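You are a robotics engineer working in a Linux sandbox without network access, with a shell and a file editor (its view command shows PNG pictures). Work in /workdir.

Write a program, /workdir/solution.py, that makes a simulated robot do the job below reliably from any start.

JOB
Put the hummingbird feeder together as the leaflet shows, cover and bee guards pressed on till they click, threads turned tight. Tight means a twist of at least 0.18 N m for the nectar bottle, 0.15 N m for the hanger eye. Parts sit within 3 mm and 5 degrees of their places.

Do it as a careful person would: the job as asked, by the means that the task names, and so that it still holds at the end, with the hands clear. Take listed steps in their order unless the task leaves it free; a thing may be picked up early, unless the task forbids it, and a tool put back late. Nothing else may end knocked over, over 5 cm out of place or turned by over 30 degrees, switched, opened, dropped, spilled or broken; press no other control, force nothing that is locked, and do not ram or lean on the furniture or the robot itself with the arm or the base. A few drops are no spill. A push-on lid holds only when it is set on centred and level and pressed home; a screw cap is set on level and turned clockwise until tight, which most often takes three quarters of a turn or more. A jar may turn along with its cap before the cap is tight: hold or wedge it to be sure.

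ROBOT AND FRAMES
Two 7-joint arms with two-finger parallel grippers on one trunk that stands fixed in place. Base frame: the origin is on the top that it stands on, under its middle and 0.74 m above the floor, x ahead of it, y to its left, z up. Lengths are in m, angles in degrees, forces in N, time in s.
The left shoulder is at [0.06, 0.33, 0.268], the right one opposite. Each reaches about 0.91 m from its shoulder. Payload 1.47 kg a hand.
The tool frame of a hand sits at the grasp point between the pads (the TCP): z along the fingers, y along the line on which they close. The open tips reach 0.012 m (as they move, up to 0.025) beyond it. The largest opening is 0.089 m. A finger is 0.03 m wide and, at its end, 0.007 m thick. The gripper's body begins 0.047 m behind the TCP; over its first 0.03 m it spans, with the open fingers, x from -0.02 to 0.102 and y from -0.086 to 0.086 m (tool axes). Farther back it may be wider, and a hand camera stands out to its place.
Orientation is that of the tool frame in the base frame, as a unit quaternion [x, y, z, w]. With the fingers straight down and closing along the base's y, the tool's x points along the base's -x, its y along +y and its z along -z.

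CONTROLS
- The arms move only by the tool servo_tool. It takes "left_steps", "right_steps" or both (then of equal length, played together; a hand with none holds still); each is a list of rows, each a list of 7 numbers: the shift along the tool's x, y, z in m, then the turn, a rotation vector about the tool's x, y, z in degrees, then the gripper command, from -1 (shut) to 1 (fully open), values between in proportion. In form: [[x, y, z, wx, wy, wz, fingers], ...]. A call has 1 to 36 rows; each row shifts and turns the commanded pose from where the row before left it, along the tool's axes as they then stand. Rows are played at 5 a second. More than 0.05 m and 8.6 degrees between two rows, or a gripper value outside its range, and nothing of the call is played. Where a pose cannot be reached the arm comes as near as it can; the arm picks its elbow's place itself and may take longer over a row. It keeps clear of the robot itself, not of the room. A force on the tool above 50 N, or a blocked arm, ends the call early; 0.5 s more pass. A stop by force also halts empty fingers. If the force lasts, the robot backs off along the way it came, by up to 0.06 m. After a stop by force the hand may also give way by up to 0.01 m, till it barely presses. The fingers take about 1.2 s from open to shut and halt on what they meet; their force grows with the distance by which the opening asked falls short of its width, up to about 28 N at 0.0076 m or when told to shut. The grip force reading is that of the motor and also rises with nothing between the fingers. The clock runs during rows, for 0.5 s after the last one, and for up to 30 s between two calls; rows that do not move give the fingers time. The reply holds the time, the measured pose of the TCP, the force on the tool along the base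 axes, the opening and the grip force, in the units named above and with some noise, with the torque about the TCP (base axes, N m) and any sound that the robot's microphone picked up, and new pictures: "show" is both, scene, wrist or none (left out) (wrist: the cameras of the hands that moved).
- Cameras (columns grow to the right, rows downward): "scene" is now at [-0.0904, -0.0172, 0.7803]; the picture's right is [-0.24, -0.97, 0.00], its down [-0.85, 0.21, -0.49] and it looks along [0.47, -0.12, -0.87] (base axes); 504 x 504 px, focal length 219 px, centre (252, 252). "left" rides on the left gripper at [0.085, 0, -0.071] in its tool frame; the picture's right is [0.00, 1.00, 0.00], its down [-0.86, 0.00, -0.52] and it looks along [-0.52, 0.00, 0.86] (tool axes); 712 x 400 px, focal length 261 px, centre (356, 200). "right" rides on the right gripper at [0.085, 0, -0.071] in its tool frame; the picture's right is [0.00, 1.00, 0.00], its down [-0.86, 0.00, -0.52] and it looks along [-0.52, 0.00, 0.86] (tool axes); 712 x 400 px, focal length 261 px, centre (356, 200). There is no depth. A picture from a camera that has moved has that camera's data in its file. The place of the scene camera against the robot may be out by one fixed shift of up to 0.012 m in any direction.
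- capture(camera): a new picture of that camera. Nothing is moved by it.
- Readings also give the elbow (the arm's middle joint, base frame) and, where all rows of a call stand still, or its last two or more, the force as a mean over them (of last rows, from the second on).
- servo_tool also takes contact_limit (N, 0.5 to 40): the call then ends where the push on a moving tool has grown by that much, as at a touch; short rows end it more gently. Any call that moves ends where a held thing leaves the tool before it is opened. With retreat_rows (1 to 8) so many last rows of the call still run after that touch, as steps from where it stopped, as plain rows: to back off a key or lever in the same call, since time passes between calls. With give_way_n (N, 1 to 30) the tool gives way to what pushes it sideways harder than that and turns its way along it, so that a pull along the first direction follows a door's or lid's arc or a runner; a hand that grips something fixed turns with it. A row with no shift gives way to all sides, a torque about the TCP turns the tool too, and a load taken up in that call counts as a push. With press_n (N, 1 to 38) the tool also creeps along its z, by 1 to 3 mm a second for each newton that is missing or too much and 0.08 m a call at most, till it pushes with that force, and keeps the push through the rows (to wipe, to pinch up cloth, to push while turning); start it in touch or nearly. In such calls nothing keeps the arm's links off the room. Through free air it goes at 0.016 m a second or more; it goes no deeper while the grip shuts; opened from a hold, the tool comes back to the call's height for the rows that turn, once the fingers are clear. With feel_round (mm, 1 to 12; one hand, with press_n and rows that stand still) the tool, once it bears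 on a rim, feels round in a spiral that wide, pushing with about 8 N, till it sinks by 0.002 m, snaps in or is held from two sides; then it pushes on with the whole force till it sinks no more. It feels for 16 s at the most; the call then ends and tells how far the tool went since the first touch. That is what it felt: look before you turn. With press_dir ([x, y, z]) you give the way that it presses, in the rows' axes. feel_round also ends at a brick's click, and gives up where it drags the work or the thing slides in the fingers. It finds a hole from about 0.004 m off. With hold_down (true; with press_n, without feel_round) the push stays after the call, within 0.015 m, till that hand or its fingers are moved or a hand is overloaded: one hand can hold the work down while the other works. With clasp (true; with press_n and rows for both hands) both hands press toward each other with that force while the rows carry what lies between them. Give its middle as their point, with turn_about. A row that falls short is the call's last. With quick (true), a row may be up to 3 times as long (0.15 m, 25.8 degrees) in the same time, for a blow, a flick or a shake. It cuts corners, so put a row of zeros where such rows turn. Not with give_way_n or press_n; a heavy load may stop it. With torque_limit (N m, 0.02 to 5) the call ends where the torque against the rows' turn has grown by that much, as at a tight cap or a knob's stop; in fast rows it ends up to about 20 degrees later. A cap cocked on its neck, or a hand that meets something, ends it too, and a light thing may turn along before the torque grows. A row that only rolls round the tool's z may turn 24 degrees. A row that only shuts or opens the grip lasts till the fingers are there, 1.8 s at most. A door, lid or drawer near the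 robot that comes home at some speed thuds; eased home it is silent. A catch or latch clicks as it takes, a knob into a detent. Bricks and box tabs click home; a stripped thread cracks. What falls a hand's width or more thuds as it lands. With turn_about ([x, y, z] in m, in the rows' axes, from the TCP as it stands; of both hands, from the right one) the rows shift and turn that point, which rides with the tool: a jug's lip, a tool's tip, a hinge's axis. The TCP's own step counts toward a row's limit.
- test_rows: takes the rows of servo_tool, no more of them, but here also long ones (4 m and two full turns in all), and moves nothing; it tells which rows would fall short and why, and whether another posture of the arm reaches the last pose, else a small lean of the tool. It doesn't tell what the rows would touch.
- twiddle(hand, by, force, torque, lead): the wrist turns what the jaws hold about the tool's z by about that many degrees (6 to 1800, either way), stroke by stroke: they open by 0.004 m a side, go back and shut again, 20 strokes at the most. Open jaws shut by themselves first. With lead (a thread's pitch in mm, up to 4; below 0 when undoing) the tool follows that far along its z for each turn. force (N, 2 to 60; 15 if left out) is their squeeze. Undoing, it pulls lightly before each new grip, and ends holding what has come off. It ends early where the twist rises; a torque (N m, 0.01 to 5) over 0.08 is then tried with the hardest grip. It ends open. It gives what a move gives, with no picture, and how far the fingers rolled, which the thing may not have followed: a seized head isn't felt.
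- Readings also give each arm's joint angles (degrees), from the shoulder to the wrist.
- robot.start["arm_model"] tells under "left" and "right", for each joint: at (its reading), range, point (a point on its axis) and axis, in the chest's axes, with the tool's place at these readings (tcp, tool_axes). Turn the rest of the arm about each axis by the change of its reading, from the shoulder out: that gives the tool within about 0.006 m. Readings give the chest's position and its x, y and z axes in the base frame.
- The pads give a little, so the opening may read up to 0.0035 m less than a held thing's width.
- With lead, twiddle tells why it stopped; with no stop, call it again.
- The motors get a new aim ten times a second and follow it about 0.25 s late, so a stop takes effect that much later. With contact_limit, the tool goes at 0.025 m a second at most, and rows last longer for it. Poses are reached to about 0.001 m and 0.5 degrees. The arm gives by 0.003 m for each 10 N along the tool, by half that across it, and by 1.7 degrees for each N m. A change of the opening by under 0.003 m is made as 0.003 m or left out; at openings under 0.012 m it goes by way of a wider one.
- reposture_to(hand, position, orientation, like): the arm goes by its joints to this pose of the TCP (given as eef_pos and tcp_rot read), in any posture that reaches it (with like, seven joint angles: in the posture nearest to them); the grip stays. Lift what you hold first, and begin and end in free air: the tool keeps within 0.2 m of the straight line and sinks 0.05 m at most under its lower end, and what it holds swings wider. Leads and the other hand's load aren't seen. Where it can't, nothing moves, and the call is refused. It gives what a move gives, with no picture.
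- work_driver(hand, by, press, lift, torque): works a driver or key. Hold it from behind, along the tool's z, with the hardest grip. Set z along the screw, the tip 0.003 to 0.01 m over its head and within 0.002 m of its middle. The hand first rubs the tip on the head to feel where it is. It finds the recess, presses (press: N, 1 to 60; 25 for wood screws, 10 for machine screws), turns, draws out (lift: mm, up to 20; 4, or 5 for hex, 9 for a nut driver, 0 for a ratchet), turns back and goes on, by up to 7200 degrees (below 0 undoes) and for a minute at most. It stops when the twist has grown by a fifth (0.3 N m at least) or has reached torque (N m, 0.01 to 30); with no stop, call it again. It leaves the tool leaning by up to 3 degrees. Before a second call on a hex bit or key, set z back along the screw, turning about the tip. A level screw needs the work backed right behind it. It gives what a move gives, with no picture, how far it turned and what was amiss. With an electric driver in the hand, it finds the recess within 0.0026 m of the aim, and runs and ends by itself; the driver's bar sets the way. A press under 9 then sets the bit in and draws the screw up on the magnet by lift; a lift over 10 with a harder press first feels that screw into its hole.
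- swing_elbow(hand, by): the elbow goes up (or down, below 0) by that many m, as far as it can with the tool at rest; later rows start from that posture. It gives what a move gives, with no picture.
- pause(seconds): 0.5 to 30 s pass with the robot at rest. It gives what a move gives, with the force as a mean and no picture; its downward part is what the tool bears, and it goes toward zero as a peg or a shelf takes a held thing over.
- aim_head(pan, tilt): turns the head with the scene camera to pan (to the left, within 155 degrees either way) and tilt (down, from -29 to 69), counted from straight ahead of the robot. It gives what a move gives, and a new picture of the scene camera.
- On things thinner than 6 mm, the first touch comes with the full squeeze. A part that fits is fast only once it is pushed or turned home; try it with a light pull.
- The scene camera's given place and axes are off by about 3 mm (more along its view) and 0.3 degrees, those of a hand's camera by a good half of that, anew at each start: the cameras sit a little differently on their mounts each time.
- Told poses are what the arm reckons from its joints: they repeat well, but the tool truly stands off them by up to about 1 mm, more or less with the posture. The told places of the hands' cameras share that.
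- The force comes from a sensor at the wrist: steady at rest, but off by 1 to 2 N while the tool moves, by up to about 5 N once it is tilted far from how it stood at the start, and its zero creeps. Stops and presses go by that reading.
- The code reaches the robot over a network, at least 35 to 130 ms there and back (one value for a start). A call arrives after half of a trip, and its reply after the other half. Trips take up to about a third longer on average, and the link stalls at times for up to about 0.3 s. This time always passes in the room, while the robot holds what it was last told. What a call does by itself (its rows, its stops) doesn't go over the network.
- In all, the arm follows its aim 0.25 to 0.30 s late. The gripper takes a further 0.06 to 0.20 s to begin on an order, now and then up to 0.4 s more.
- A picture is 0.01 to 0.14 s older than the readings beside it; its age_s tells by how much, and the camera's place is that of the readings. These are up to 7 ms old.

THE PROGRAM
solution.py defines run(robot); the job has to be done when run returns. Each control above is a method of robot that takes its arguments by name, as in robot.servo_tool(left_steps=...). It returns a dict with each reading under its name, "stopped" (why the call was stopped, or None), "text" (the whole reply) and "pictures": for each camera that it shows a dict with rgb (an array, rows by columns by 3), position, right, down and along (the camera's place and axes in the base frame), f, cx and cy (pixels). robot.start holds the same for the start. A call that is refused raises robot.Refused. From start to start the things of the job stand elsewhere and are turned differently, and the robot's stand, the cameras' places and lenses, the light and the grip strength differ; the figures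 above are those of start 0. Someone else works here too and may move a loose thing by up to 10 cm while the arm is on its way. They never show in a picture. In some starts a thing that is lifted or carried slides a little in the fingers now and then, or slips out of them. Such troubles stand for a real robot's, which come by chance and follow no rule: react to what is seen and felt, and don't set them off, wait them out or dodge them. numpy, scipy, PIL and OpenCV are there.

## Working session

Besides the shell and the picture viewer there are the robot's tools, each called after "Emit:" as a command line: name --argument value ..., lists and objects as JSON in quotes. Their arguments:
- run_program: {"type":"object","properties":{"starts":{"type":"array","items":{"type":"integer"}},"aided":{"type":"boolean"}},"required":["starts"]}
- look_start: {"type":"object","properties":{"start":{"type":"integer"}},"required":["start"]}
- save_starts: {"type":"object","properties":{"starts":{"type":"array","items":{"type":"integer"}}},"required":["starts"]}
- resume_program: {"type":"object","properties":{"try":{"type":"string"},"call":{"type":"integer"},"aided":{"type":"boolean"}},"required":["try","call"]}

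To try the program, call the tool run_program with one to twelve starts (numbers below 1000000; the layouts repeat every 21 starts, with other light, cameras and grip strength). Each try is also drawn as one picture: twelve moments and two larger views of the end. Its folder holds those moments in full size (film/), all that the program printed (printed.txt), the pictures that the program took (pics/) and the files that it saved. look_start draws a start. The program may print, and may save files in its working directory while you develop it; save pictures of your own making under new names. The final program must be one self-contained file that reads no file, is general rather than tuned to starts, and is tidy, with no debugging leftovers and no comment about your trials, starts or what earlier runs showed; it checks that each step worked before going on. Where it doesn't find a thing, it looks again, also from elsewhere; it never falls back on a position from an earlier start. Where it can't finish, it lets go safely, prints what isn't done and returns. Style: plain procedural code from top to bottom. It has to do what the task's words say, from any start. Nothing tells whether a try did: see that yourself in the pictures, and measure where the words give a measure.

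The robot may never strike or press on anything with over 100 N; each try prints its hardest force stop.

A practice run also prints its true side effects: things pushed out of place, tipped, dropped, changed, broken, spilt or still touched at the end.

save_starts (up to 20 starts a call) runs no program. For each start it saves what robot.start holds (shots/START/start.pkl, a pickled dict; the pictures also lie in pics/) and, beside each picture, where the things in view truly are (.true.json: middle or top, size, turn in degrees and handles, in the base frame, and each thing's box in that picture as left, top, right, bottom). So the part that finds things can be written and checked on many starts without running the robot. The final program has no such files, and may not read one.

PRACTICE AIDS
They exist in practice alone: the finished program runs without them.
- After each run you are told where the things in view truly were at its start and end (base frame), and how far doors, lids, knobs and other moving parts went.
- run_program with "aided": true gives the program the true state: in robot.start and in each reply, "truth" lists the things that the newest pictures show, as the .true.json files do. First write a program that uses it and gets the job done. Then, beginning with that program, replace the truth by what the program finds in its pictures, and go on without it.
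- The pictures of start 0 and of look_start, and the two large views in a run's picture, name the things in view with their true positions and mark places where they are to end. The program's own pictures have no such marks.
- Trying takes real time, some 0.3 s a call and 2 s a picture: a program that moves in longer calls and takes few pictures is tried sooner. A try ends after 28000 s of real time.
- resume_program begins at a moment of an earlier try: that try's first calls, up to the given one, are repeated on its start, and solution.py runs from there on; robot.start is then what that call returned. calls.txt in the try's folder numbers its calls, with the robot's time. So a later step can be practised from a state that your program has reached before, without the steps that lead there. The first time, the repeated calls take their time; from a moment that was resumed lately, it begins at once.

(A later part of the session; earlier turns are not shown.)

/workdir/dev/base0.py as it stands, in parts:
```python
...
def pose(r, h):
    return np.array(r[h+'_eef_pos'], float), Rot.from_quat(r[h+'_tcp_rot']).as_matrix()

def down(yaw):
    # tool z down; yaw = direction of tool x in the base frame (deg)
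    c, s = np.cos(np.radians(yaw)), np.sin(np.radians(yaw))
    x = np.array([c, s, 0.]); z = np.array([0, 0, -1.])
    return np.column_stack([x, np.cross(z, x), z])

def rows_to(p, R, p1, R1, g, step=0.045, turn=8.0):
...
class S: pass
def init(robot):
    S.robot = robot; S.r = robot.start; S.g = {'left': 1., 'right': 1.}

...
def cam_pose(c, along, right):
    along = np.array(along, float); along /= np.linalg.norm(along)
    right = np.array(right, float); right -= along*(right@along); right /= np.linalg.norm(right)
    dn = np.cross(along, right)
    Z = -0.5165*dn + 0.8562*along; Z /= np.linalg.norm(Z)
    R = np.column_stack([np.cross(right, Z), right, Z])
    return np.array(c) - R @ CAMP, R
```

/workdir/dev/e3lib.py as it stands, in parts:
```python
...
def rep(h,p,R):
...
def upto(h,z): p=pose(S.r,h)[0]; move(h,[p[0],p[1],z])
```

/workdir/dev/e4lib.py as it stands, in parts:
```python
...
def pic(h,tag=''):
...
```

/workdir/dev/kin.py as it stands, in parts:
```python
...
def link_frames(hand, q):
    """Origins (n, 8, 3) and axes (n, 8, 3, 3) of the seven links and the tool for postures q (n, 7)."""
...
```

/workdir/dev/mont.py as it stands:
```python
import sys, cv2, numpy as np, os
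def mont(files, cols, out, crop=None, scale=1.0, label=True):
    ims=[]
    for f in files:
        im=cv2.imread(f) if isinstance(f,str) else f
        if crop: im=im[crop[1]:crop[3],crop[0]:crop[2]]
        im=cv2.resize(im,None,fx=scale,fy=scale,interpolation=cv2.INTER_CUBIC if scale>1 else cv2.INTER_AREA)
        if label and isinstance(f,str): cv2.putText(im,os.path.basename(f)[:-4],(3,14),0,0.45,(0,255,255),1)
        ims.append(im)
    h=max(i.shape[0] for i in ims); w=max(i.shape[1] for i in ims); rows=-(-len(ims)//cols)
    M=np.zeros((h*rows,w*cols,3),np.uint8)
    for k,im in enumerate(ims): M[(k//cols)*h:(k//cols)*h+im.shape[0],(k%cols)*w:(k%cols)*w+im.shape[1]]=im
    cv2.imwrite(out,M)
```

```bash
cd /workdir; cut -c1-200 runs/013_start14/printed.txt
```

```text
ring grip t 234.3 [ 411.  -202.1  237.5] F [0.3, 0.3, 0.2] T [-0.01, -0.07, 0.0] w 0.0048 26.3 []
{'name': 'hanger eye', 'centre': [0.411, -0.203, 0.208], 'yaw': 123.0, 'tilt': 0, 'foot_top_z': [0.18, 0.235]}
turn q7=72 t 239.3 [ 411.4 -202.4  237.2] F [0.3, -1.1, 3.8] T [0.01, 0.04, 0.03] w 0.0048 26.7 []
{'name': 'hanger eye', 'centre': [0.411, -0.202, 0.207], 'yaw': -57.0, 'tilt': 0, 'foot_top_z': [0.18, 0.234]} -155.0
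grip t 244.7 [ 410.8 -202.4  234.8] F [0.0, 0.2, 0.4] T [-0.02, -0.04, 0.0] w 0.0048 26.2 []
turn q7=72 t 249.1 [ 411.4 -202.5  234.2] F [-0.1, -0.3, -0.1] T [0.06, 0.01, -0.02] w 0.0048 27.5 []
{'name': 'hanger eye', 'centre': [0.411, -0.202, 0.206], 'yaw': 123.0, 'tilt': 0, 'foot_top_z': [0.179, 0.234]} -155.0
grip t 254.7 [ 410.8 -202.3  234.5] F [-0.4, -0.1, 0.2] T [-0.02, -0.02, 0.0] w 0.0048 26.2 []
turn q7=72 t 259.1 [ 410.8 -202.4  234.2] F [0.0, 0.0, 0.4] T [0.0, -0.01, 0.01] w 0.0048 26.3 []
{'name': 'hanger eye', 'centre': [0.41, -0.202, 0.206], 'yaw': -57.0, 'tilt': 0, 'foot_top_z': [0.179, 0.233]} 142.0
grip t 265.3 [ 410.9 -202.   234.5] F [-0.2, -0.6, -0.1] T [0.03, 0.04, 0.02] w 0.0048 26.4 []
turn q7=71 t 269.8 [ 410.6 -202.2  234.1] F [0.2, -0.1, 0.0] T [0.02, 0.03, -0.01] w 0.0048 26.8 []
{'name': 'hanger eye', 'centre': [0.411, -0.202, 0.206], 'yaw': 123.0, 'tilt': 0, 'foot_top_z': [0.178, 0.233]} 90.0
grip t 276.0 [ 410.9 -202.   234.7] F [-0.2, -0.4, 0.4] T [0.05, 0.06, -0.03] w 0.0048 26.8 []
turn q7=71 t 281.6 [ 410.8 -202.2  234.2] F [-0.1, -0.3, 0.3] T [0.04, 0.0, -0.01] w 0.0048 26.5 []
{'name': 'hanger eye', 'centre': [0.411, -0.202, 0.205], 'yaw': -57.0, 'tilt': 0, 'foot_top_z': [0.178, 0.232]} 85.0
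grip t 287.8 [ 410.9 -202.3  234.8] F [-0.3, -0.4, -0.1] T [0.01, 0.04, 0.0] w 0.0048 26.7 []
turn q7=71 t 291.5 [ 411.2 -202.1  234.2] F [-0.3, 0.0, 0.3] T [-0.01, -0.05, 0.0] w 0.0048 26.9 []
{'name': 'hanger eye', 'centre': [0.411, -0.202, 0.204], 'yaw': 123.0, 'tilt': 0, 'foot_top_z': [0.177, 0.232]} 84.0
grip t 296.9 [ 411.1 -202.2  234.7] F [0.7, 0.1, 0.1] T [0.01, 0.07, 0.0] w 0.0048 26.6 []
turn q7=71 t 302.2 [ 411.2 -202.1  234.3] F [-0.2, -0.5, 0.1] T [0.02, -0.04, 0.02] w 0.0048 26.9 []
{'name': 'hanger eye', 'centre': [0.411, -0.202, 0.204], 'yaw': -57.0, 'tilt': 0, 'foot_top_z': [0.177, 0.231]} 25.0
grip t 307.6 [ 411.1 -202.1  234.6] F [0.3, -0.2, 0.3] T [0.01, 0.05, 0.04] w 0.0048 27.4 []
turn q7=72 t 311.2 [ 411.1 -201.7  234.7] F [-0.3, 0.4, 0.5] T [0.0, 0.04, 0.01] w 0.0048 26.8 []
{'name': 'hanger eye', 'centre': [0.411, -0.202, 0.204], 'yaw': 123.0, 'tilt': 0, 'foot_top_z': [0.177, 0.231]} -155.0
grip t 316.7 [ 410.8 -201.9  234.6] F [0.4, 0.1, 0.0] T [0.02, 0.02, -0.03] w 0.0048 26.2 []
turn q7=71 t 321.1 [ 411.1 -202.1  234.6] F [0.4, 0.5, 0.4] T [0.05, 0.06, 0.0] w 0.0048 26.5 []
{'name': 'hanger eye', 'centre': [0.411, -0.202, 0.204], 'yaw': -57.0, 'tilt': 0, 'foot_top_z': [0.177, 0.231]} 26.0
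grip t 326.6 [ 411.  -202.1  234.8] F [0.0, -0.1, 0.2] T [0.03, -0.01, -0.01] w 0.0048 27.0 []
fine 0 q7=-99.6 t 328.0 [ 412.4 -201.   234.5] F [-5.1, -1.7, 16.1] T [0.02, 0.16, 0.05] w 0.0048 26.6 []
[-59.0, 25.0, 38.0]
fine 1 q7=-97.9 t 329.5 [ 412.7 -200.8  234.5] F [-1.9, -0.8, 14.8] T [-0.16, 0.07, 0.08] w 0.0048 26.7 []
fine 2 q7=-96.0 t 331.2 [ 412.7 -200.7  234.5] F [-2.2, -1.1, 15.2] T [-0.15, 0.06, 0.16] w 0.0048 26.4 []
fine 3 q7=-94.0 t 332.6 [ 412.7 -200.5  234.5] F [-1.5, -0.9, 14.7] T [-0.01, 0.1, 0.16] w 0.0048 26.6 []
[-64.0, 24.0, 38.0]
fine 4 q7=-92.0 t 334.1 [ 412.7 -200.7  234.5] F [-2.0, -1.5, 14.8] T [-0.15, 0.06, 0.15] w 0.0048 26.8 []
fine 5 q7=-90.3 t 335.6 [ 412.6 -200.9  234.5] F [-1.3, -0.1, 14.8] T [-0.15, 0.12, 0.17] w 0.0048 27.1 []
fine 6 q7=-88.3 t 337.0 [ 412.6 -200.7  234.5] F [-1.2, 0.1, 14.5] T [-0.14, 0.11, 0.22] w 0.0048 26.7 []
[-70.0, 24.0, 38.0]
fine 7 q7=-86.3 t 338.6 [ 412.7 -200.5  234.4] F [-1.6, -0.3, 15.0] T [0.11, 0.04, 0.24] w 0.0048 26.2 []
fine 8 q7=-84.4 t 340.1 [ 413.3 -200.7  234.4] F [-0.9, -0.3, 14.7] T [0.03, 0.13, 0.22] w 0.0048 26.4 []
fine 9 q7=-82.7 t 341.5 [ 413.6 -201.2  234.4] F [0.7, 0.2, 13.7] T [-0.19, 0.04, 0.25] w 0.0048 26.7 []
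[-76.0, 21.0, 35.0]
fine 10 q7=-80.7 t 343.0 [ 414.  -200.7  234.6] F [0.2, -0.5, 15.8] T [-0.13, 0.08, 0.24] w 0.0048 27.0 []
fine 11 q7=-78.8 t 344.5 [ 413.7 -200.6  234.6] F [-1.1, -0.4, 14.5] T [0.1, 0.11, 0.26] w 0.0048 26.4 []
fine 12 q7=-76.8 t 345.9 [ 414.1 -201.   234.6] F [1.0, -0.7, 14.2] T [-0.11, 0.06, 0.24] w 0.0048 26.7 []
[-82.0, 16.0, 30.0]
fine 13 q7=-74.8 t 347.4 [ 414.  -200.9  234.6] F [-2.2, -2.3, 17.0] T [-0.11, 0.09, 0.26] w 0.0048 26.7 []
fine 14 q7=-73.2 t 348.9 [ 414.6 -200.4  234.3] F [-6.1, -2.6, 28.2] T [-0.09, 0.28, 0.24] w 0.0048 26.5 []
fine 15 q7=-71.2 t 350.3 [ 415.2 -200.1  234.3] F [-2.9, -0.6, 27.5] T [-0.05, 0.18, 0.29] w 0.0048 26.7 []
[-88.0, 12.0, 26.0]
fine 16 q7=-69.4 t 351.8 [ 415.3 -200.   234.2] F [-4.4, -1.3, 28.8] T [0.04, 0.22, 0.31] w 0.0048 26.4 []
fine 17 q7=-67.3 t 353.2 [ 415.2 -199.9  234.1] F [-3.7, -1.2, 27.3] T [0.17, 0.23, 0.33] w 0.0053 26.6 []
fine 18 q7=-65.6 t 354.7 [ 415.3 -199.9  234. ] F [-3.4, -1.3, 27.3] T [0.03, 0.24, 0.31] w 0.0048 27.1 []
[-94.0, 9.0, 23.0]
fine 19 q7=-63.6 t 356.2 [ 415.3 -199.8  234. ] F [-3.0, -1.3, 27.2] T [0.02, 0.27, 0.32] w 0.0053 26.9 []
fine 20 q7=-62.0 t 357.6 [ 415.7 -199.8  233.9] F [-2.4, 0.3, 26.8] T [0.08, 0.2, 0.31] w 0.0048 26.6 []
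fine 21 q7=-60.0 t 359.0 [ 415.9 -199.6  233.8] F [-0.6, 0.2, 26.6] T [0.12, 0.19, 0.31] w 0.0048 26.4 []
[-100.0, 5.0, 19.0]
fine 22 q7=-58.2 t 360.5 [ 416.3 -199.8  233.6] F [-2.7, 0.9, 28.2] T [0.02, 0.2, 0.33] w 0.0048 26.0 []
fine 23 q7=-55.9 t 362.0 [ 415.9 -199.7  233.6] F [-1.2, 1.0, 27.6] T [0.13, 0.15, 0.33] w 0.0053 26.5 []
{'name': 'hanger eye', 'centre': [0.416, -0.199, 0.204], 'yaw': -104.0, 'tilt': 0, 'foot_top_z': [0.177, 0.231]} {'name': 'nectar bottle', 'centre': [0.416, -0.199, 0.113], 'yaw': 2.0, 'tilt': 0, 'foo
unload t 363.9 [ 411.4 -202.   233.7] F [1.2, -0.4, 2.9] T [0.34, -0.12, -0.09] w 0.0048 26.1 []
open t 365.5 [ 410.5 -202.3  233.3] F [-0.1, -0.1, 0.3] T [0.0, -0.01, -0.01] w 0.0596 0.0 []
{'name': 'hanger eye', 'centre': [0.411, -0.202, 0.204], 'yaw': -105.0, 'tilt': 0, 'foot_top_z': [0.177, 0.231]} {'name': 'nectar bottle', 'centre': [0.411, -0.202, 0.113], 'yaw': 1.0, 'tilt': 0, 'foo
```

```bash
cd /workdir
python -c "
import sys; sys.path.insert(0,'dev')
from mont import *
mont([f'shots/{s}/pics/000_scene.png' for s in range(12)],4,'tmp/m.png',scale=0.9,label=False)
mont([f'shots/{s}/pics/000_scene.png' for s in range(12,24)],4,'tmp/m2.png',scale=0.9,label=False)
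"
```

```text
(no output)
```

View /workdir/tmp/m.png

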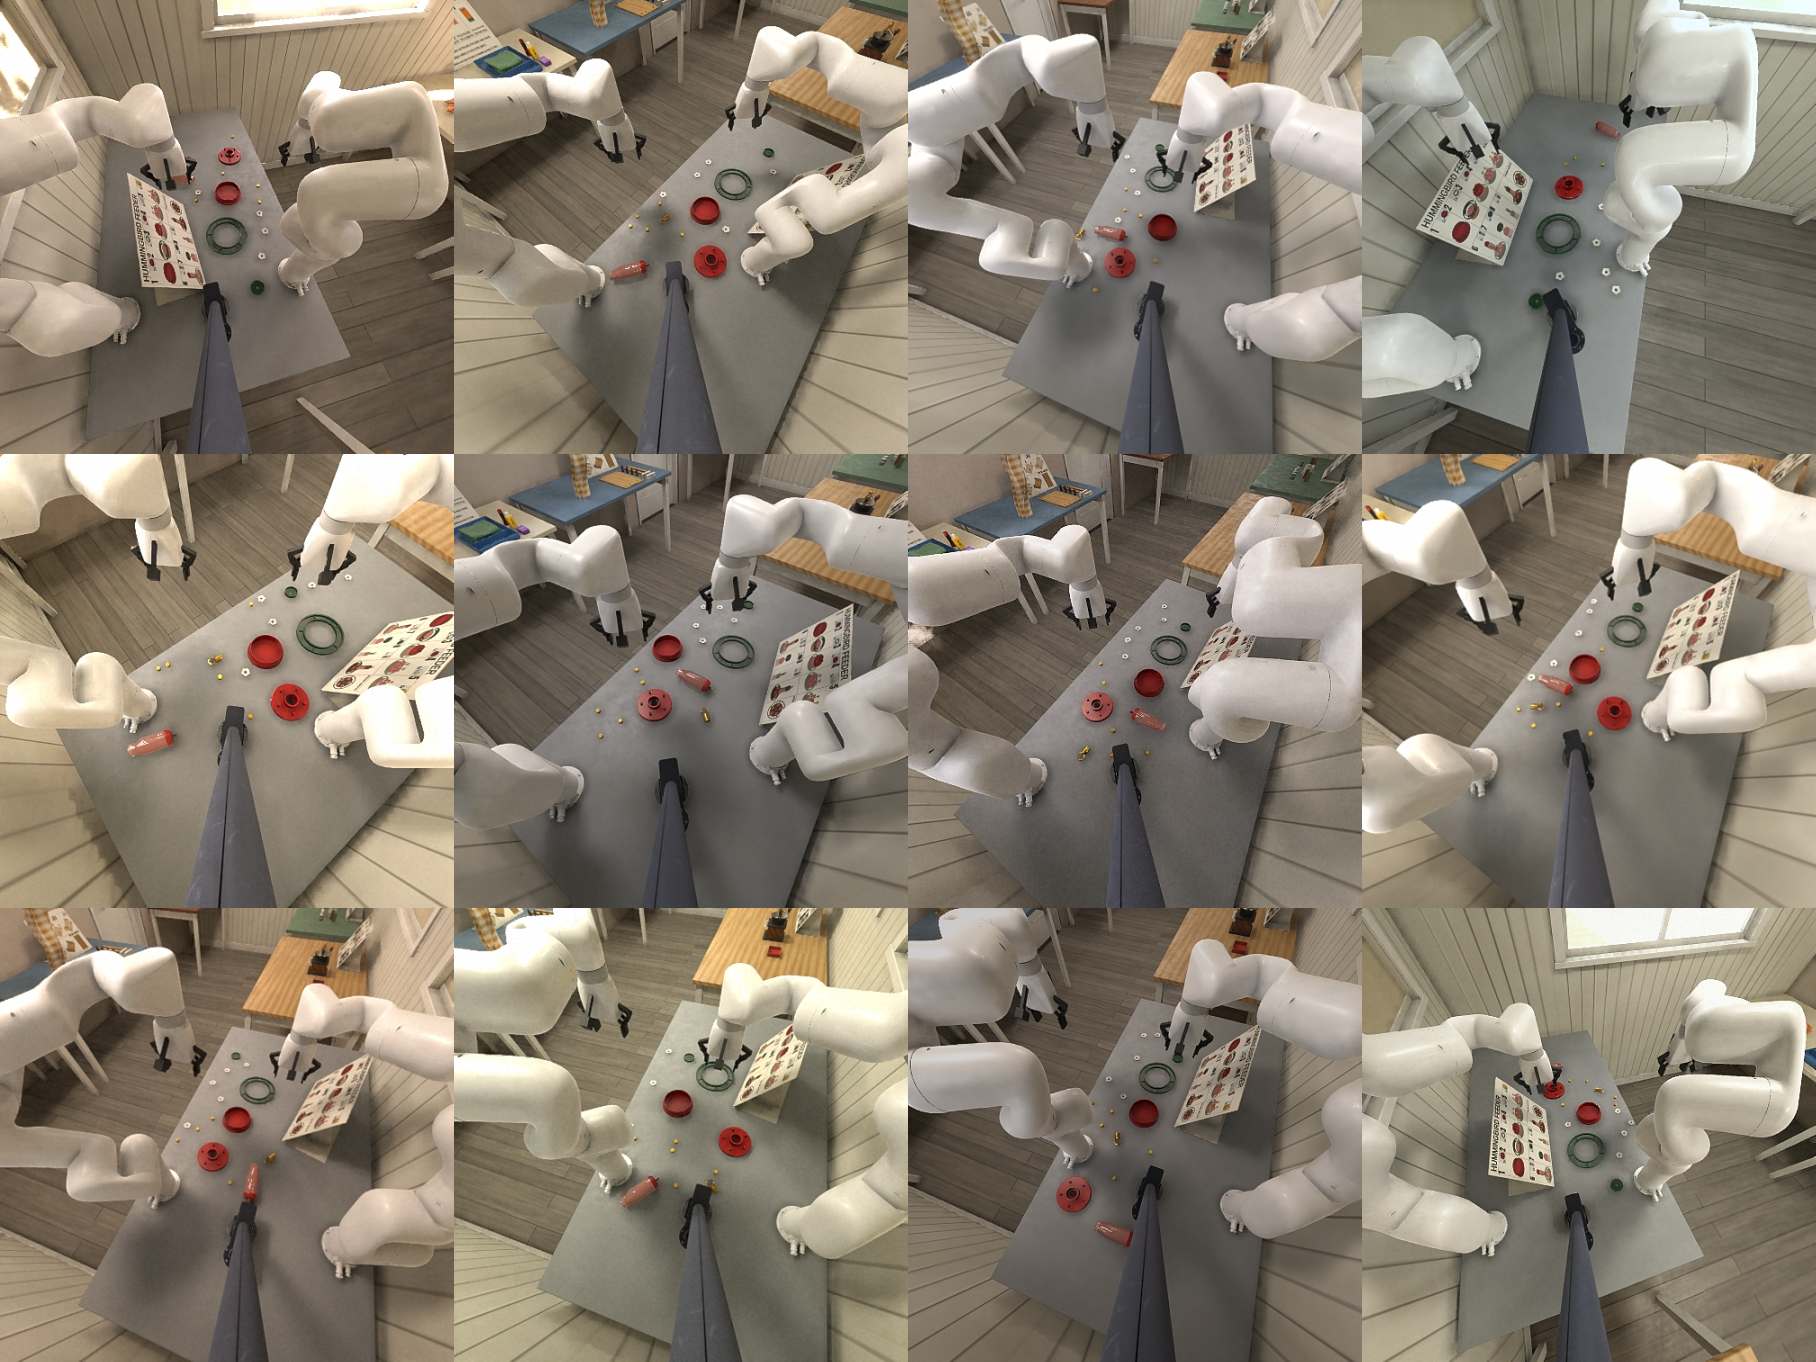

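View /workdir/tmp/m2.png

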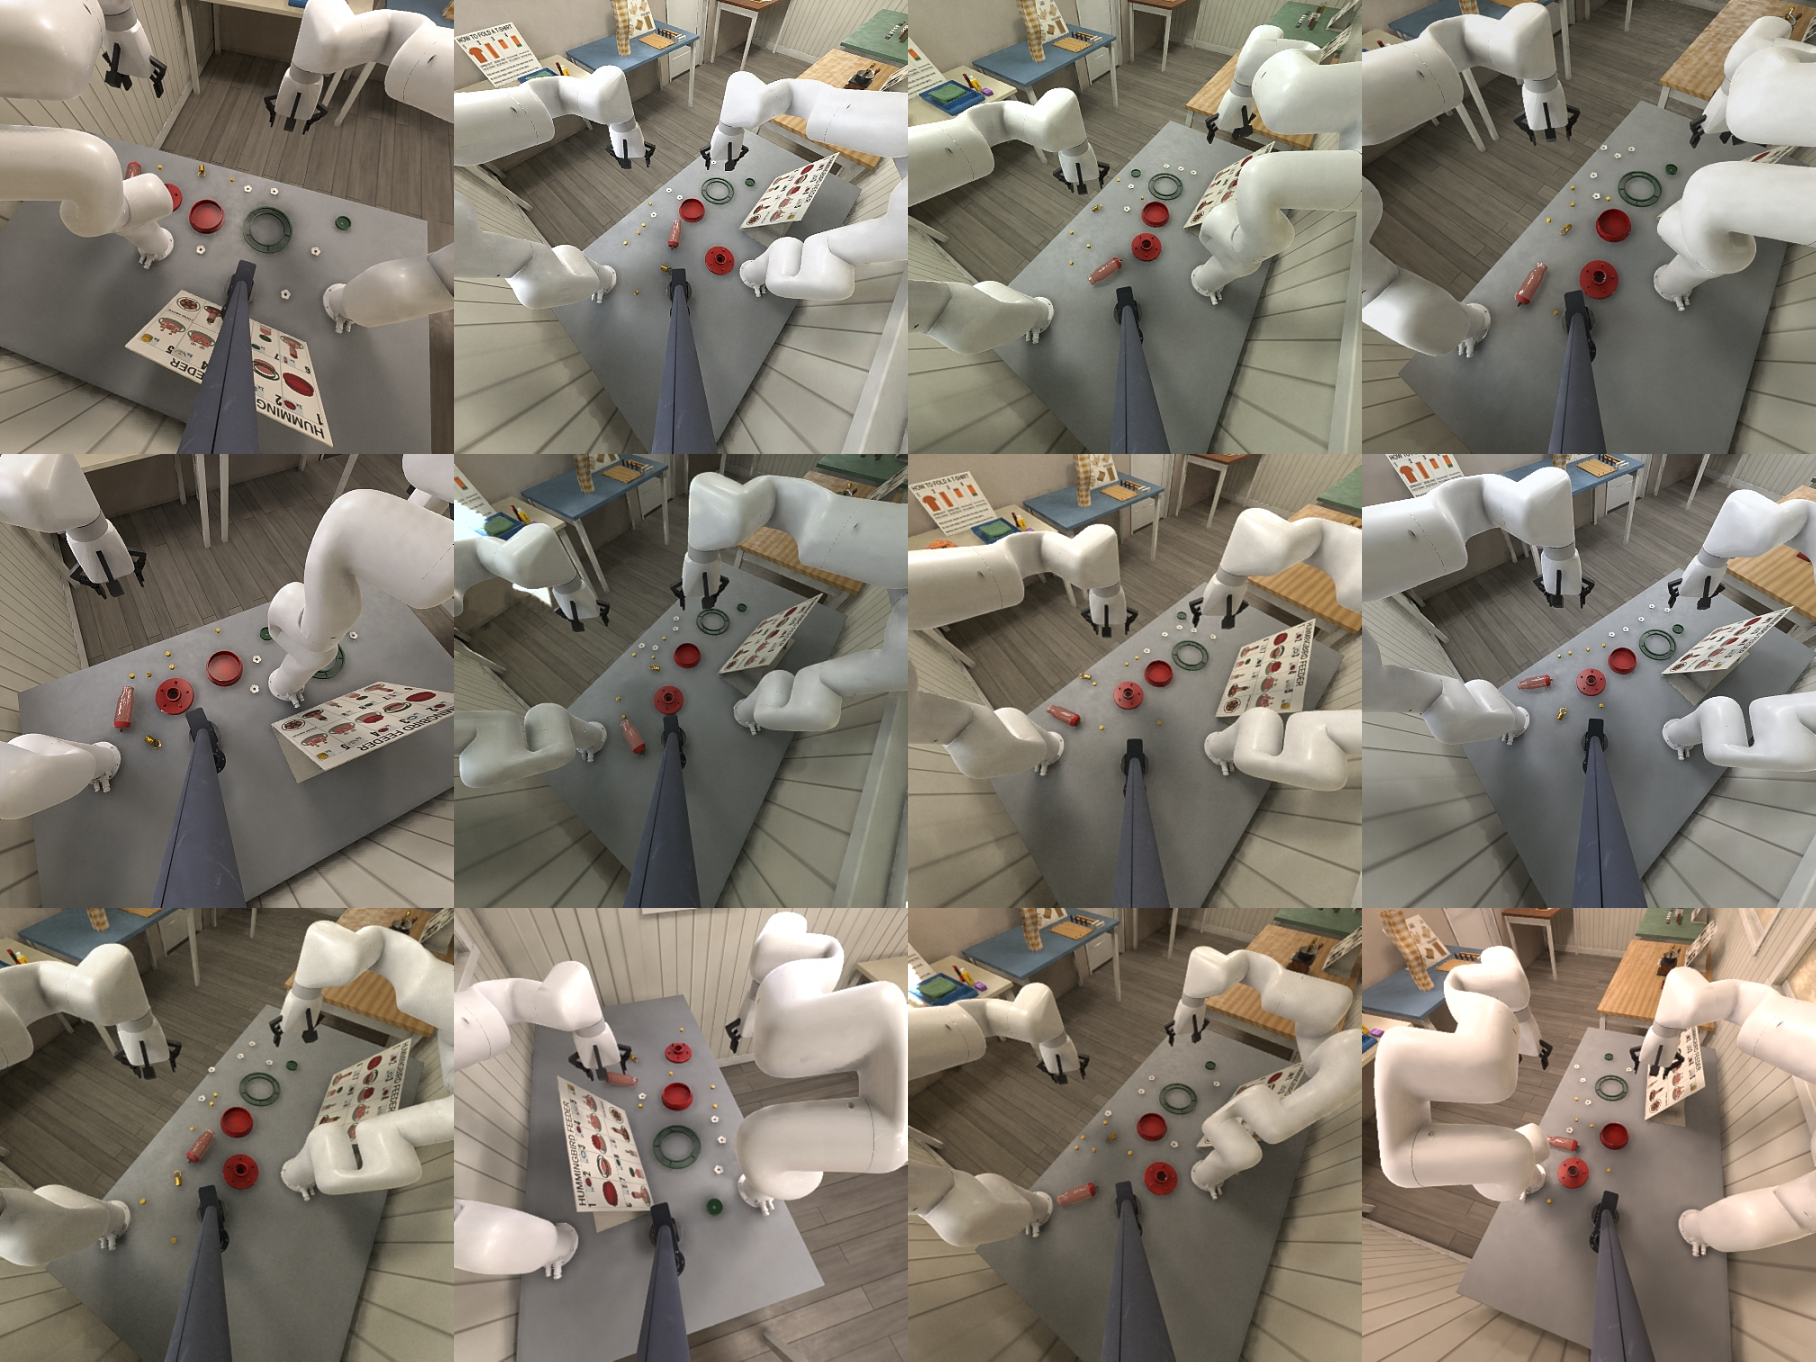

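```bash
cd /workdir/dev; cat > e9.py <<'EOF'
def toq(h,qd):
    P,R=link_frames(h,np.radians(qd)); 
    try: S.r=S.robot.reposture_to(hand=h,position=P[0,7].tolist(),orientation=Rot.from_matrix(R[0,7]).as_quat().tolist(),like=list(map(float,qd)))
    except S.robot.Refused as e: print('refused',qd,e)
def view(h,c,at,right):
    p,R=cam_pose(c,np.array(at)-np.array(c),right)
    ok=rep(h,p,R); print(ok,S.r[h+'_joint angles'])
    if ok: pic(h,'robot')
def probe(h,p1,R1=None):
    p,R=pose(S.r,h); rows=rows_to(p,R,np.array(p1),R if R1 is None else R1,1,step=0.01)
    r=S.robot.test_rows(**{h+'_steps':rows[:36]}); print('probe from',p,'to',p1,len(rows),r['text'][:600].replace('\n',' | '))
def run(robot):
    init(robot); h='left'
    upto('left',0.4); upto('right',0.4)
    rep('right',[0.46,-0.33,0.3],down(180)); print(S.r['right_joint angles'])
    view(h,[0.3,0.22,0.42],[0.3,-0.33,0.42],[-1,0,0])
    view(h,[0.45,0.05,0.42],[0.46,-0.33,0.40],[-1,0,0])
    view(h,[0.4,0.1,0.3],[0,0,0.2],[0,1,0])
    view(h,[0.3,0.02,0.2],[0,0,0.05],[0,1,0])
    view(h,[0.35,0.1,0.55],[0,0,0.65],[0,1,0])
    view(h,[0.2,0.3,0.55],[0,0,0.6],[-1,1,0])
    rep('left',[0.4,0.33,0.4],down(180))
    for pan,tilt in ((-40,35),(-70,45),(50,35)):
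        r=robot.aim_head(pan=pan,tilt=tilt); S.r=r; c=r['pictures']['scene']; print(c['position']); S.n+=1
        pickle.dump((c,{k:v for k,v in r.items() if k!='pictures'},None),open(f'p{S.n:03d}_scene.pkl','wb'))
    rep('left',[0.42,0.2,0.3],down(90))
    h='right'
    view(h,[0.4,-0.25,0.42],[0.35,0.25,0.42],[1,0,0])
    view(h,[0.62,-0.1,0.36],[0.42,0.2,0.38],[1,0.6,0])
    rep('right',[0.4,-0.33,0.4],down(180))
    h='left'
    for yaw in (0,90,180):
        rep(h,[0.3,0.05,0.12],down(yaw)); print(yaw,S.r[h+'_joint angles'])
        probe(h,[0.0,0.0,0.12]); probe(h,[0.06,0.33,0.12])
    rep(h,[0.35,0.1,0.15],down(180))
    def step(d,**kw):
        S.r=robot.servo_tool(left_steps=[[d[0]/1000,d[1]/1000,d[2]/1000,0,0,0,1]],**kw); S.c=S.c+np.array(d)
        p,R=pose(S.r,h); print(d,R0.T@(p-p0)*1000-S.c,np.degrees(Rot.from_matrix(R0.T@R).as_rotvec()),S.r['t'])
    p0,R0=np.array([0.35,0.1,0.15]),down(180); S.c=np.zeros(3)
    for d in [(0,0,0)]*4+[(0.3,0,0)]*5+[(-0.3,0,0)]*5+[(0,0.3,0)]*4+[(0,-0.3,0)]*4+[(0,0,3)]*6+[(0,0,-3)]*6: step(d)
    for d in [(0,0,10)]*3: step(d,contact_limit=3)
    for d in [(40,0,0),(0,0,0),(-40,0,0),(0,0,0),(0,40,0),(0,0,0),(0,-40,0),(0,0,0)]: step(d)
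EOF
cat base0.py kin.py e3lib.py e4lib.py e9.py > ../solution.py
```

```text
(no output)
```

Emit:
run_program --starts '[5]' --aided true

```text
start 5: the program ran to its end; ended at 76 s after 76 calls; force stops 0; side effects: none; picture: runs/014_start5/film.png
truly, at the start (base frame, m): feeder basin middle [0.56, -0.054, 0.017], turned -71.0 degrees; perch ring middle [0.508, -0.335, 0.006], turned 142.0 degrees; feeder flower middle [0.802, -0.264, 0.004], turned -55.0 degrees; feeder flower middle [0.787, -0.344, 0.004], turned -92.0 degrees; feeder flower middle [0.688, -0.388, 0.004], turned 16.0 degrees; feeder flower middle [0.584, -0.215, 0.004], turned 49.0 degrees; feeder flower middle [0.681, -0.203, 0.004], turned 102.0 degrees; ant moat middle [0.783, -0.488, 0.007], turned 17.0 degrees; feeder cover middle [0.3, 0.027, 0.018], turned 140.0 degrees; bee guard middle [0.467, 0.084, 0.007], turned -89.0 degrees; bee guard middle [0.403, 0.063, 0.007], turned 138.0 degrees; bee guard middle [0.306, 0.233, 0.007], turned 16.0 degrees; bee guard middle [0.208, 0.221, 0.007], turned -135.0 degrees; nectar bottle middle [0.373, -0.139, 0.026], turned 49.0 degrees; hanger eye middle [0.232, -0.153, 0.011], turned 93.0 degrees; leaflet middle [0.295, -0.525, 0.133], turned 148.0 degrees
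truly, at the end (base frame, m): feeder basin middle [0.56, -0.054, 0.017], turned -71.0 degrees; perch ring middle [0.508, -0.335, 0.006], turned 142.0 degrees; feeder flower middle [0.802, -0.264, 0.004], turned -55.0 degrees; feeder flower middle [0.787, -0.344, 0.004], turned -92.0 degrees; feeder flower middle [0.688, -0.388, 0.004], turned 16.0 degrees; feeder flower middle [0.584, -0.215, 0.004], turned 49.0 degrees; feeder flower middle [0.681, -0.203, 0.004], turned 102.0 degrees; ant moat middle [0.783, -0.488, 0.007], turned 17.0 degrees; feeder cover middle [0.3, 0.027, 0.018], turned 140.0 degrees; bee guard middle [0.467, 0.084, 0.007], turned -89.0 degrees; bee guard middle [0.254, 0.152, 0.007], turned 21.0 degrees; bee guard middle [0.403, 0.063, 0.007], turned 138.0 degrees; bee guard middle [0.306, 0.233, 0.007], turned 16.0 degrees; bee guard middle [0.208, 0.221, 0.007], turned -135.0 degrees; nectar bottle middle [0.373, -0.139, 0.026], turned 49.0 degrees; leaflet middle [0.295, -0.525, 0.133], turned 148.0 degrees
 36 (row 26: joint 2, 4 at its end (1 is at the shoulder); short by 0.01 m and 0.0 degrees; no clear posture reaches the last pose from here)
(0, 0, 0) [-0.  -0.1 -0.1] [ 0.23 -0.   -0.  ] 40.6
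(0, 0, 0) [0. 0. 0.] [ 0.23 -0.   -0.  ] 41.4
(0, 0, 0) [0. 0. 0.] [ 0.23 -0.   -0.  ] 42.1
(0, 0, 0) [-0.  -0.1  0. ] [ 0.23 -0.   -0.  ] 42.9
(0.3, 0, 0) [-0.3 -0.1  0. ] [ 0.23 -0.   -0.  ] 43.7
(0.3, 0, 0) [-0.6  0.   0. ] [ 0.23 -0.   -0.  ] 44.5
(0.3, 0, 0) [-0.2  0.5  0. ] [ 0.23 -0.   -0.  ] 45.3
(0.3, 0, 0) [ 0.1 -0.2  0. ] [ 0.23 -0.   -0.  ] 46.1
(0.3, 0, 0) [-0.3 -0.2  0. ] [ 0.23 -0.   -0.  ] 46.9
(-0.3, 0, 0) [-0.  -0.2  0. ] [ 0.23 -0.   -0.  ] 47.7
(-0.3, 0, 0) [ 0.3 -0.2  0. ] [ 0.23 -0.   -0.  ] 48.5
(-0.3, 0, 0) [-0.   0.6  0.2] [ 0.23 -0.   -0.  ] 49.2
(-0.3, 0, 0) [-0.5  0.   0.2] [ 0.23  0.11 -0.  ] 50.0
(-0.3, 0, 0) [-0.3  0.   0.1] [ 0.23 -0.   -0.  ] 50.8
(0, 0.3, 0) [-0.2 -0.3  0.1] [ 0.23 -0.   -0.  ] 51.6
(0, 0.3, 0) [-0.2 -0.6  0.1] [ 0.23 -0.   -0.  ] 52.4
(0, 0.3, 0) [-0.1  0.6  0.4] [ 0.23 -0.   -0.  ] 53.2
(0, 0.3, 0) [0.  0.3 0.4] [ 0.23 -0.   -0.  ] 54.0
(0, -0.3, 0) [0.  0.6 0.4] [ 0.23 -0.   -0.  ] 54.8
(0, -0.3, 0) [0.  0.9 0.4] [ 0.23 -0.   -0.  ] 55.6
(0, -0.3, 0) [-0.1 -0.6  0.3] [ 0.23 -0.   -0.  ] 56.4
(0, -0.3, 0) [-0.2 -0.2  0.2] [ 0.23 -0.   -0.  ] 57.1
(0, 0, 3) [0.4 0.5 0.2] [ 0.23  0.11 -0.  ] 57.9
(0, 0, 3) [0.  0.2 0.2] [ 0.23  0.11 -0.  ] 58.7
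(0, 0, 3) [-0.3 -0.1  0.2] [ 0.23 -0.   -0.  ] 59.5
(0, 0, 3) [-0.1 -0.3 -0.1] [ 0.23  0.11 -0.  ] 60.3
(0, 0, 3) [0.  0.2 0.5] [ 0.23  0.11 -0.  ] 61.1
(0, 0, 3) [-0.1  0.1  0.5] [ 0.23 -0.   -0.  ] 61.9
(0, 0, -3) [ 0.1  0.4 -0.1] [ 0.23 -0.   -0.  ] 62.7
(0, 0, -3) [ 0.1  0.3 -0.2] [ 0.23 -0.   -0.  ] 63.5
(0, 0, -3) [-0.6 -0.6 -0.3] [ 0.23 -0.   -0.  ] 64.2
(0, 0, -3) [0.  0.3 0.3] [ 0.23 -0.   -0.  ] 65.0
(0, 0, -3) [0.1 0.1 0.4] [ 0.23 -0.   -0.  ] 65.8
(0, 0, -3) [-0.3 -0.1 -0.1] [ 0.23 -0.   -0.  ] 66.6
(0, 0, 10) [ 0.2  0.1 -0. ] [ 0.23  0.11 -0.  ] 67.6
(0, 0, 10) [ 0.5  0.7 -0.3] [ 0.23  0.11 -0.  ] 68.6
(0, 0, 10) [0.1 0.  0.4] [ 0.23  0.11 -0.  ] 69.6
(40, 0, 0) [0.4 0.8 0.2] [ 0.23 -0.11 -0.  ] 70.4
(0, 0, 0) [-0.2  0.5  0.2] [ 0.23 -0.   -0.  ] 71.2
(-40, 0, 0) [-0.3  0.5  0.2] [ 0.23  0.23 -0.  ] 72.0
(0, 0, 0) [-0.2  0.4  0.2] [ 0.23 -0.   -0.  ] 72.8
(0, 40, 0) [ 0.4 -0.2  0.2] [ 0.34 -0.   -0.  ] 73.6
(0, 0, 0) [ 0.2 -0.6  0.1] [ 0.23 -0.   -0.  ] 74.4
(0, -40, 0) [-0.3 -0.1 -0.1] [ 0.11 -0.   -0.  ] 75.2
(0, 0, 0) [-0.3  0.4 -0.1] [ 0.23 -0.   -0.  ] 76.0
```

```bash
cd /workdir; cut -c1-700 runs/014_start5/printed.txt; ls runs/014_start5
```

```text
[26.1, -16.8, -22.9, 120.9, -6.4, 74.8, -174.3]
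refused [0.3  0.12 0.38] [  -2.03  -19.18   -6.16  167.92   99.93  118.47 -144.  ] it found no way there; nothing moved
False [35.8, -10.4, 2.5, 99.8, 0.5, 90.6, -141.6]
refused [ 0.45 -0.05  0.38] [  9.33  40.99  18.64 111.71 -61.95 -94.38  21.  ] it found no way there; nothing moved
False [35.8, -10.4, 2.5, 99.8, 0.5, 90.6, -141.6]
True [15.7, 43.6, 3.4, 97.0, 47.0, 137.5, -152.7]
True [31.0, 48.1, 3.4, 100.9, 41.6, 117.5, -159.6]
True [25.3, 0.4, -4.1, 134.2, 108.1, 152.0, -95.1]
True [-30.3, -48.7, -3.9, 173.6, 106.1, 158.2, -84.6]
[-0.09 -0.06  0.82]
[-0.13 -0.08  0.8 ]
[-0.1   0.07  0.82]
refused [ 0.39 -0.15  0.38] [  20.69    3.36  -32.3   145.38   94.95  126.48 -142.  ] it found no way there; nothing moved
False [26.2, -16.8, -23.0, 120.9, -6.5, 74.7, -174.2]
refused [ 0.56 -0.01  0.33] [   9.98   55.44   -0.82   76.25  105.08  129.36 -119.  ] it found no way there; nothing moved
False [26.2, -16.8, -23.0, 120.9, -6.5, 74.7, -174.2]
0 [43.8, -9.3, 5.7, 146.6, 1.2, 42.9, 48.7]
probe from [0.3  0.05 0.12] to [0.0, 0.0, 0.12] 31 left hand would fall short: row 27, 28, 29, 30, 31 (row 27: the arm would meet the robot's body; short by 0.01 m and 0.0 degrees; no clear posture reaches the last pose from here; it does with the tool turned by [0.0, 30.0, 0.0] degrees about the base axes)
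probe from [0.3  0.05 0.12] to [0.06, 0.33, 0.12] 37 left hand would fall short: row 26, 27, 28, 29, 30, 31, 32, 33, 34, 35, 36 (row 26: joint 2, 4 at its end (1 is at the shoulder); short by 0.011 m and 0.0 degrees; no clear posture reaches the last pose from here)
90 [44.0, -9.5, 5.4, 146.7, 1.4, 42.7, 138.3]
probe from [0.3  0.05 0.12] to [0.0, 0.0, 0.12] 31 left hand would fall short: row 23, 24, 25, 26, 27, 28, 29, 30, 31 (row 23: the arm would meet the robot's body; short by 0.005 m and 0.0 degrees; no clear posture reaches the last pose from here)
probe from [0.3  0.05 0.12] to [0.06, 0.33, 0.12] 37 left hand would fall short: row 24, 25, 26, 27, 28, 29, 30, 31, 32, 33, 34, 35, 36 (row 24: joint 4, 7 at its end (1 is at the shoulder); short by 0.009 m and 0.0 degrees; no clear posture reaches the last pose from here)
180 [48.2, -9.8, 1.2, 146.9, 0.5, 42.7, -131.1]
probe from [0.3  0.05 0.12] to [0.0, 0.0, 0.12] 31 left hand would fall short: row 21, 22, 23, 24, 25, 26, 27, 28, 29, 30, 31 (row 21: the arm would meet the robot's body; short by 0.004 m and 0.0 degrees; no clear posture reaches the last pose from here)
probe from [0.3  0.05 0.12] to [0.06, 0.33, 0.12] 37 left hand would fall short: row 26, 27, 28, 29, 30, 31, 32, 33, 34, 35, 36 (row 26: joint 2, 4 at its end (1 is at the shoulder); short by 0.01 m and 0.0 degrees; no clear posture reaches the last pose from here)
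(0, 0, 0) [-0.  -0.1 -0.1] [ 0.23 -0.   -0.  ] 40.6
(0, 0, 0) [0. 0. 0.] [ 0.23 -0.   -0.  ] 41.4
(0, 0, 0) [0. 0. 0.] [ 0.23 -0.   -0.  ] 42.1
(0, 0, 0) [-0.  -0.1  0. ] [ 0.23 -0.   -0.  ] 42.9
(0.3, 0, 0) [-0.3 -0.1  0. ] [ 0.23 -0.   -0.  ] 43.7
(0.3, 0, 0) [-0.6  0.   0. ] [ 0.23 -0.   -0.  ] 44.5
(0.3, 0, 0) [-0.2  0.5  0. ] [ 0.23 -0.   -0.  ] 45.3
(0.3, 0, 0) [ 0.1 -0.2  0. ] [ 0.23 -0.   -0.  ] 46.1
(0.3, 0, 0) [-0.3 -0.2  0. ] [ 0.23 -0.   -0.  ] 46.9
(-0.3, 0, 0) [-0.  -0.2  0. ] [ 0.23 -0.   -0.  ] 47.7
(-0.3, 0, 0) [ 0.3 -0.2  0. ] [ 0.23 -0.   -0.  ] 48.5
(-0.3, 0, 0) [-0.   0.6  0.2] [ 0.23 -0.   -0.  ] 49.2
(-0.3, 0, 0) [-0.5  0.   0.2] [ 0.23  0.11 -0.  ] 50.0
(-0.3, 0, 0) [-0.3  0.   0.1] [ 0.23 -0.   -0.  ] 50.8
(0, 0.3, 0) [-0.2 -0.3  0.1] [ 0.23 -0.   -0.  ] 51.6
(0, 0.3, 0) [-0.2 -0.6  0.1] [ 0.23 -0.   -0.  ] 52.4
(0, 0.3, 0) [-0.1  0.6  0.4] [ 0.23 -0.   -0.  ] 53.2
(0, 0.3, 0) [0.  0.3 0.4] [ 0.23 -0.   -0.  ] 54.0
(0, -0.3, 0) [0.  0.6 0.4] [ 0.23 -0.   -0.  ] 54.8
(0, -0.3, 0) [0.  0.9 0.4] [ 0.23 -0.   -0.  ] 55.6
(0, -0.3, 0) [-0.1 -0.6  0.3] [ 0.23 -0.   -0.  ] 56.4
(0, -0.3, 0) [-0.2 -0.2  0.2] [ 0.23 -0.   -0.  ] 57.1
(0, 0, 3) [0.4 0.5 0.2] [ 0.23  0.11 -0.  ] 57.9
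(0, 0, 3) [0.  0.2 0.2] [ 0.23  0.11 -0.  ] 58.7
(0, 0, 3) [-0.3 -0.1  0.2] [ 0.23 -0.   -0.  ] 59.5
(0, 0, 3) [-0.1 -0.3 -0.1] [ 0.23  0.11 -0.  ] 60.3
(0, 0, 3) [0.  0.2 0.5] [ 0.23  0.11 -0.  ] 61.1
(0, 0, 3) [-0.1  0.1  0.5] [ 0.23 -0.   -0.  ] 61.9
(0, 0, -3) [ 0.1  0.4 -0.1] [ 0.23 -0.   -0.  ] 62.7
(0, 0, -3) [ 0.1  0.3 -0.2] [ 0.23 -0.   -0.  ] 63.5
(0, 0, -3) [-0.6 -0.6 -0.3] [ 0.23 -0.   -0.  ] 64.2
(0, 0, -3) [0.  0.3 0.3] [ 0.23 -0.   -0.  ] 65.0
(0, 0, -3) [0.1 0.1 0.4] [ 0.23 -0.   -0.  ] 65.8
(0, 0, -3) [-0.3 -0.1 -0.1] [ 0.23 -0.   -0.  ] 66.6
(0, 0, 10) [ 0.2  0.1 -0. ] [ 0.23  0.11 -0.  ] 67.6
(0, 0, 10) [ 0.5  0.7 -0.3] [ 0.23  0.11 -0.  ] 68.6
(0, 0, 10) [0.1 0.  0.4] [ 0.23  0.11 -0.  ] 69.6
(40, 0, 0) [0.4 0.8 0.2] [ 0.23 -0.11 -0.  ] 70.4
(0, 0, 0) [-0.2  0.5  0.2] [ 0.23 -0.   -0.  ] 71.2
(-40, 0, 0) [-0.3  0.5  0.2] [ 0.23  0.23 -0.  ] 72.0
(0, 0, 0) [-0.2  0.4  0.2] [ 0.23 -0.   -0.  ] 72.8
(0, 40, 0) [ 0.4 -0.2  0.2] [ 0.34 -0.   -0.  ] 73.6
(0, 0, 0) [ 0.2 -0.6  0.1] [ 0.23 -0.   -0.  ] 74.4
(0, -40, 0) [-0.3 -0.1 -0.1] [ 0.11 -0.   -0.  ] 75.2
(0, 0, 0) [-0.3  0.4 -0.1] [ 0.23 -0.   -0.  ] 76.0
calls.txt
film
film.png
p001_robot.pkl
p002_robot.pkl
p003_robot.pkl
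p004_robot.pkl
p005_scene.pkl
p006_scene.pkl
p007_scene.pkl
pics
printed.txt
solution.py
```

```bash
cd /workdir/dev; cat > t.py <<'EOF'
import numpy as np
exec(open('kin.py').read())
def chk(h,a,b):
    q=np.radians(np.linspace(a,b,41)); P,R=link_frames(h,q); p=P[:,7]
    d=p[-1]-p[0]; t=np.clip((p-p[0])@d/(d@d),0,1); dev=np.linalg.norm(p-p[0]-t[:,None]*d,axis=1).max()
    print('dev %.3f sink %.3f rise %.3f'%(dev,min(p[0,2],p[-1,2])-p[:,2].min(),p[:,2].max()-max(p[0,2],p[-1,2])),'wrist end',P[-1,5].round(3),'wrist sink %.3f'%(min(P[0,5,2],P[-1,5,2])-P[:,5,2].min()))
a=[35.8,-10.4,2.5,99.8,0.5,90.6,-141.6]
chk('left',a,[-2.03,-19.18,-6.16,167.92,99.93,118.47,-144.])
chk('left',a,[9.33,40.99,18.64,111.71,-61.95,-94.38,21.])
b=[26.2,-16.8,-23.0,120.9,-6.5,74.7,-174.2]
chk('right',b,[20.69,3.36,-32.3,145.38,94.95,126.48,-142.])
chk('right',b,[9.98,55.44,-0.82,76.25,105.08,129.36,-119.])
L=[a,[15.7,43.6,3.4,97.0,47.0,137.5,-152.7],[31.0,48.1,3.4,100.9,41.6,117.5,-159.6],[25.3,0.4,-4.1,134.2,108.1,152.0,-95.1],[-30.3,-48.7,-3.9,173.6,106.1,158.2,-84.6]]
for x,y in zip(L,L[1:]): chk('left',x,y)
EOF
python t.py; cd ..; python -c "
import sys; sys.path.insert(0,'dev')
from mont import *; import glob
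mont(sorted(glob.glob('runs/014_start5/pics/*.png'))[-7:],3,'tmp/m.png',scale=0.9)
"; head -20 runs/014_start5/calls.txt
```

```text
dev 0.096 sink 0.071 rise 0.000 wrist end [0.255 0.358 0.309] wrist sink 0.000
dev 0.185 sink 0.014 rise 0.000 wrist end [0.475 0.132 0.2  ] wrist sink 0.000
dev 0.131 sink 0.056 rise 0.000 wrist end [ 0.367 -0.392  0.308] wrist sink 0.000
dev 0.092 sink 0.038 rise 0.000 wrist end [ 0.631 -0.235  0.221] wrist sink 0.000
dev 0.012 sink 0.000 rise 0.000 wrist end [0.551 0.167 0.229] wrist sink 0.000
dev 0.007 sink 0.000 rise 0.000 wrist end [0.472 0.054 0.171] wrist sink 0.000
dev 0.060 sink 0.000 rise 0.000 wrist end [0.389 0.202 0.375] wrist sink 0.000
dev 0.049 sink 0.000 rise 0.021 wrist end [0.175 0.41  0.368] wrist sink 0.000
1 1.2 s servo_tool
2 2.4 s servo_tool
3 4.5 s reposture_to
4 6.5 s reposture_to
5 6.5 s capture
6 7.7 s reposture_to
7 7.8 s capture
8 9.9 s reposture_to
9 9.9 s capture
10 11.9 s reposture_to
11 12.0 s capture
12 14.9 s reposture_to
13 16.4 s aim_head
14 17.8 s aim_head
15 20.2 s aim_head
16 26.6 s reposture_to
17 27.8 s reposture_to
18 29.8 s reposture_to
19 29.9 s test_rows
20 29.9 s test_rows
```

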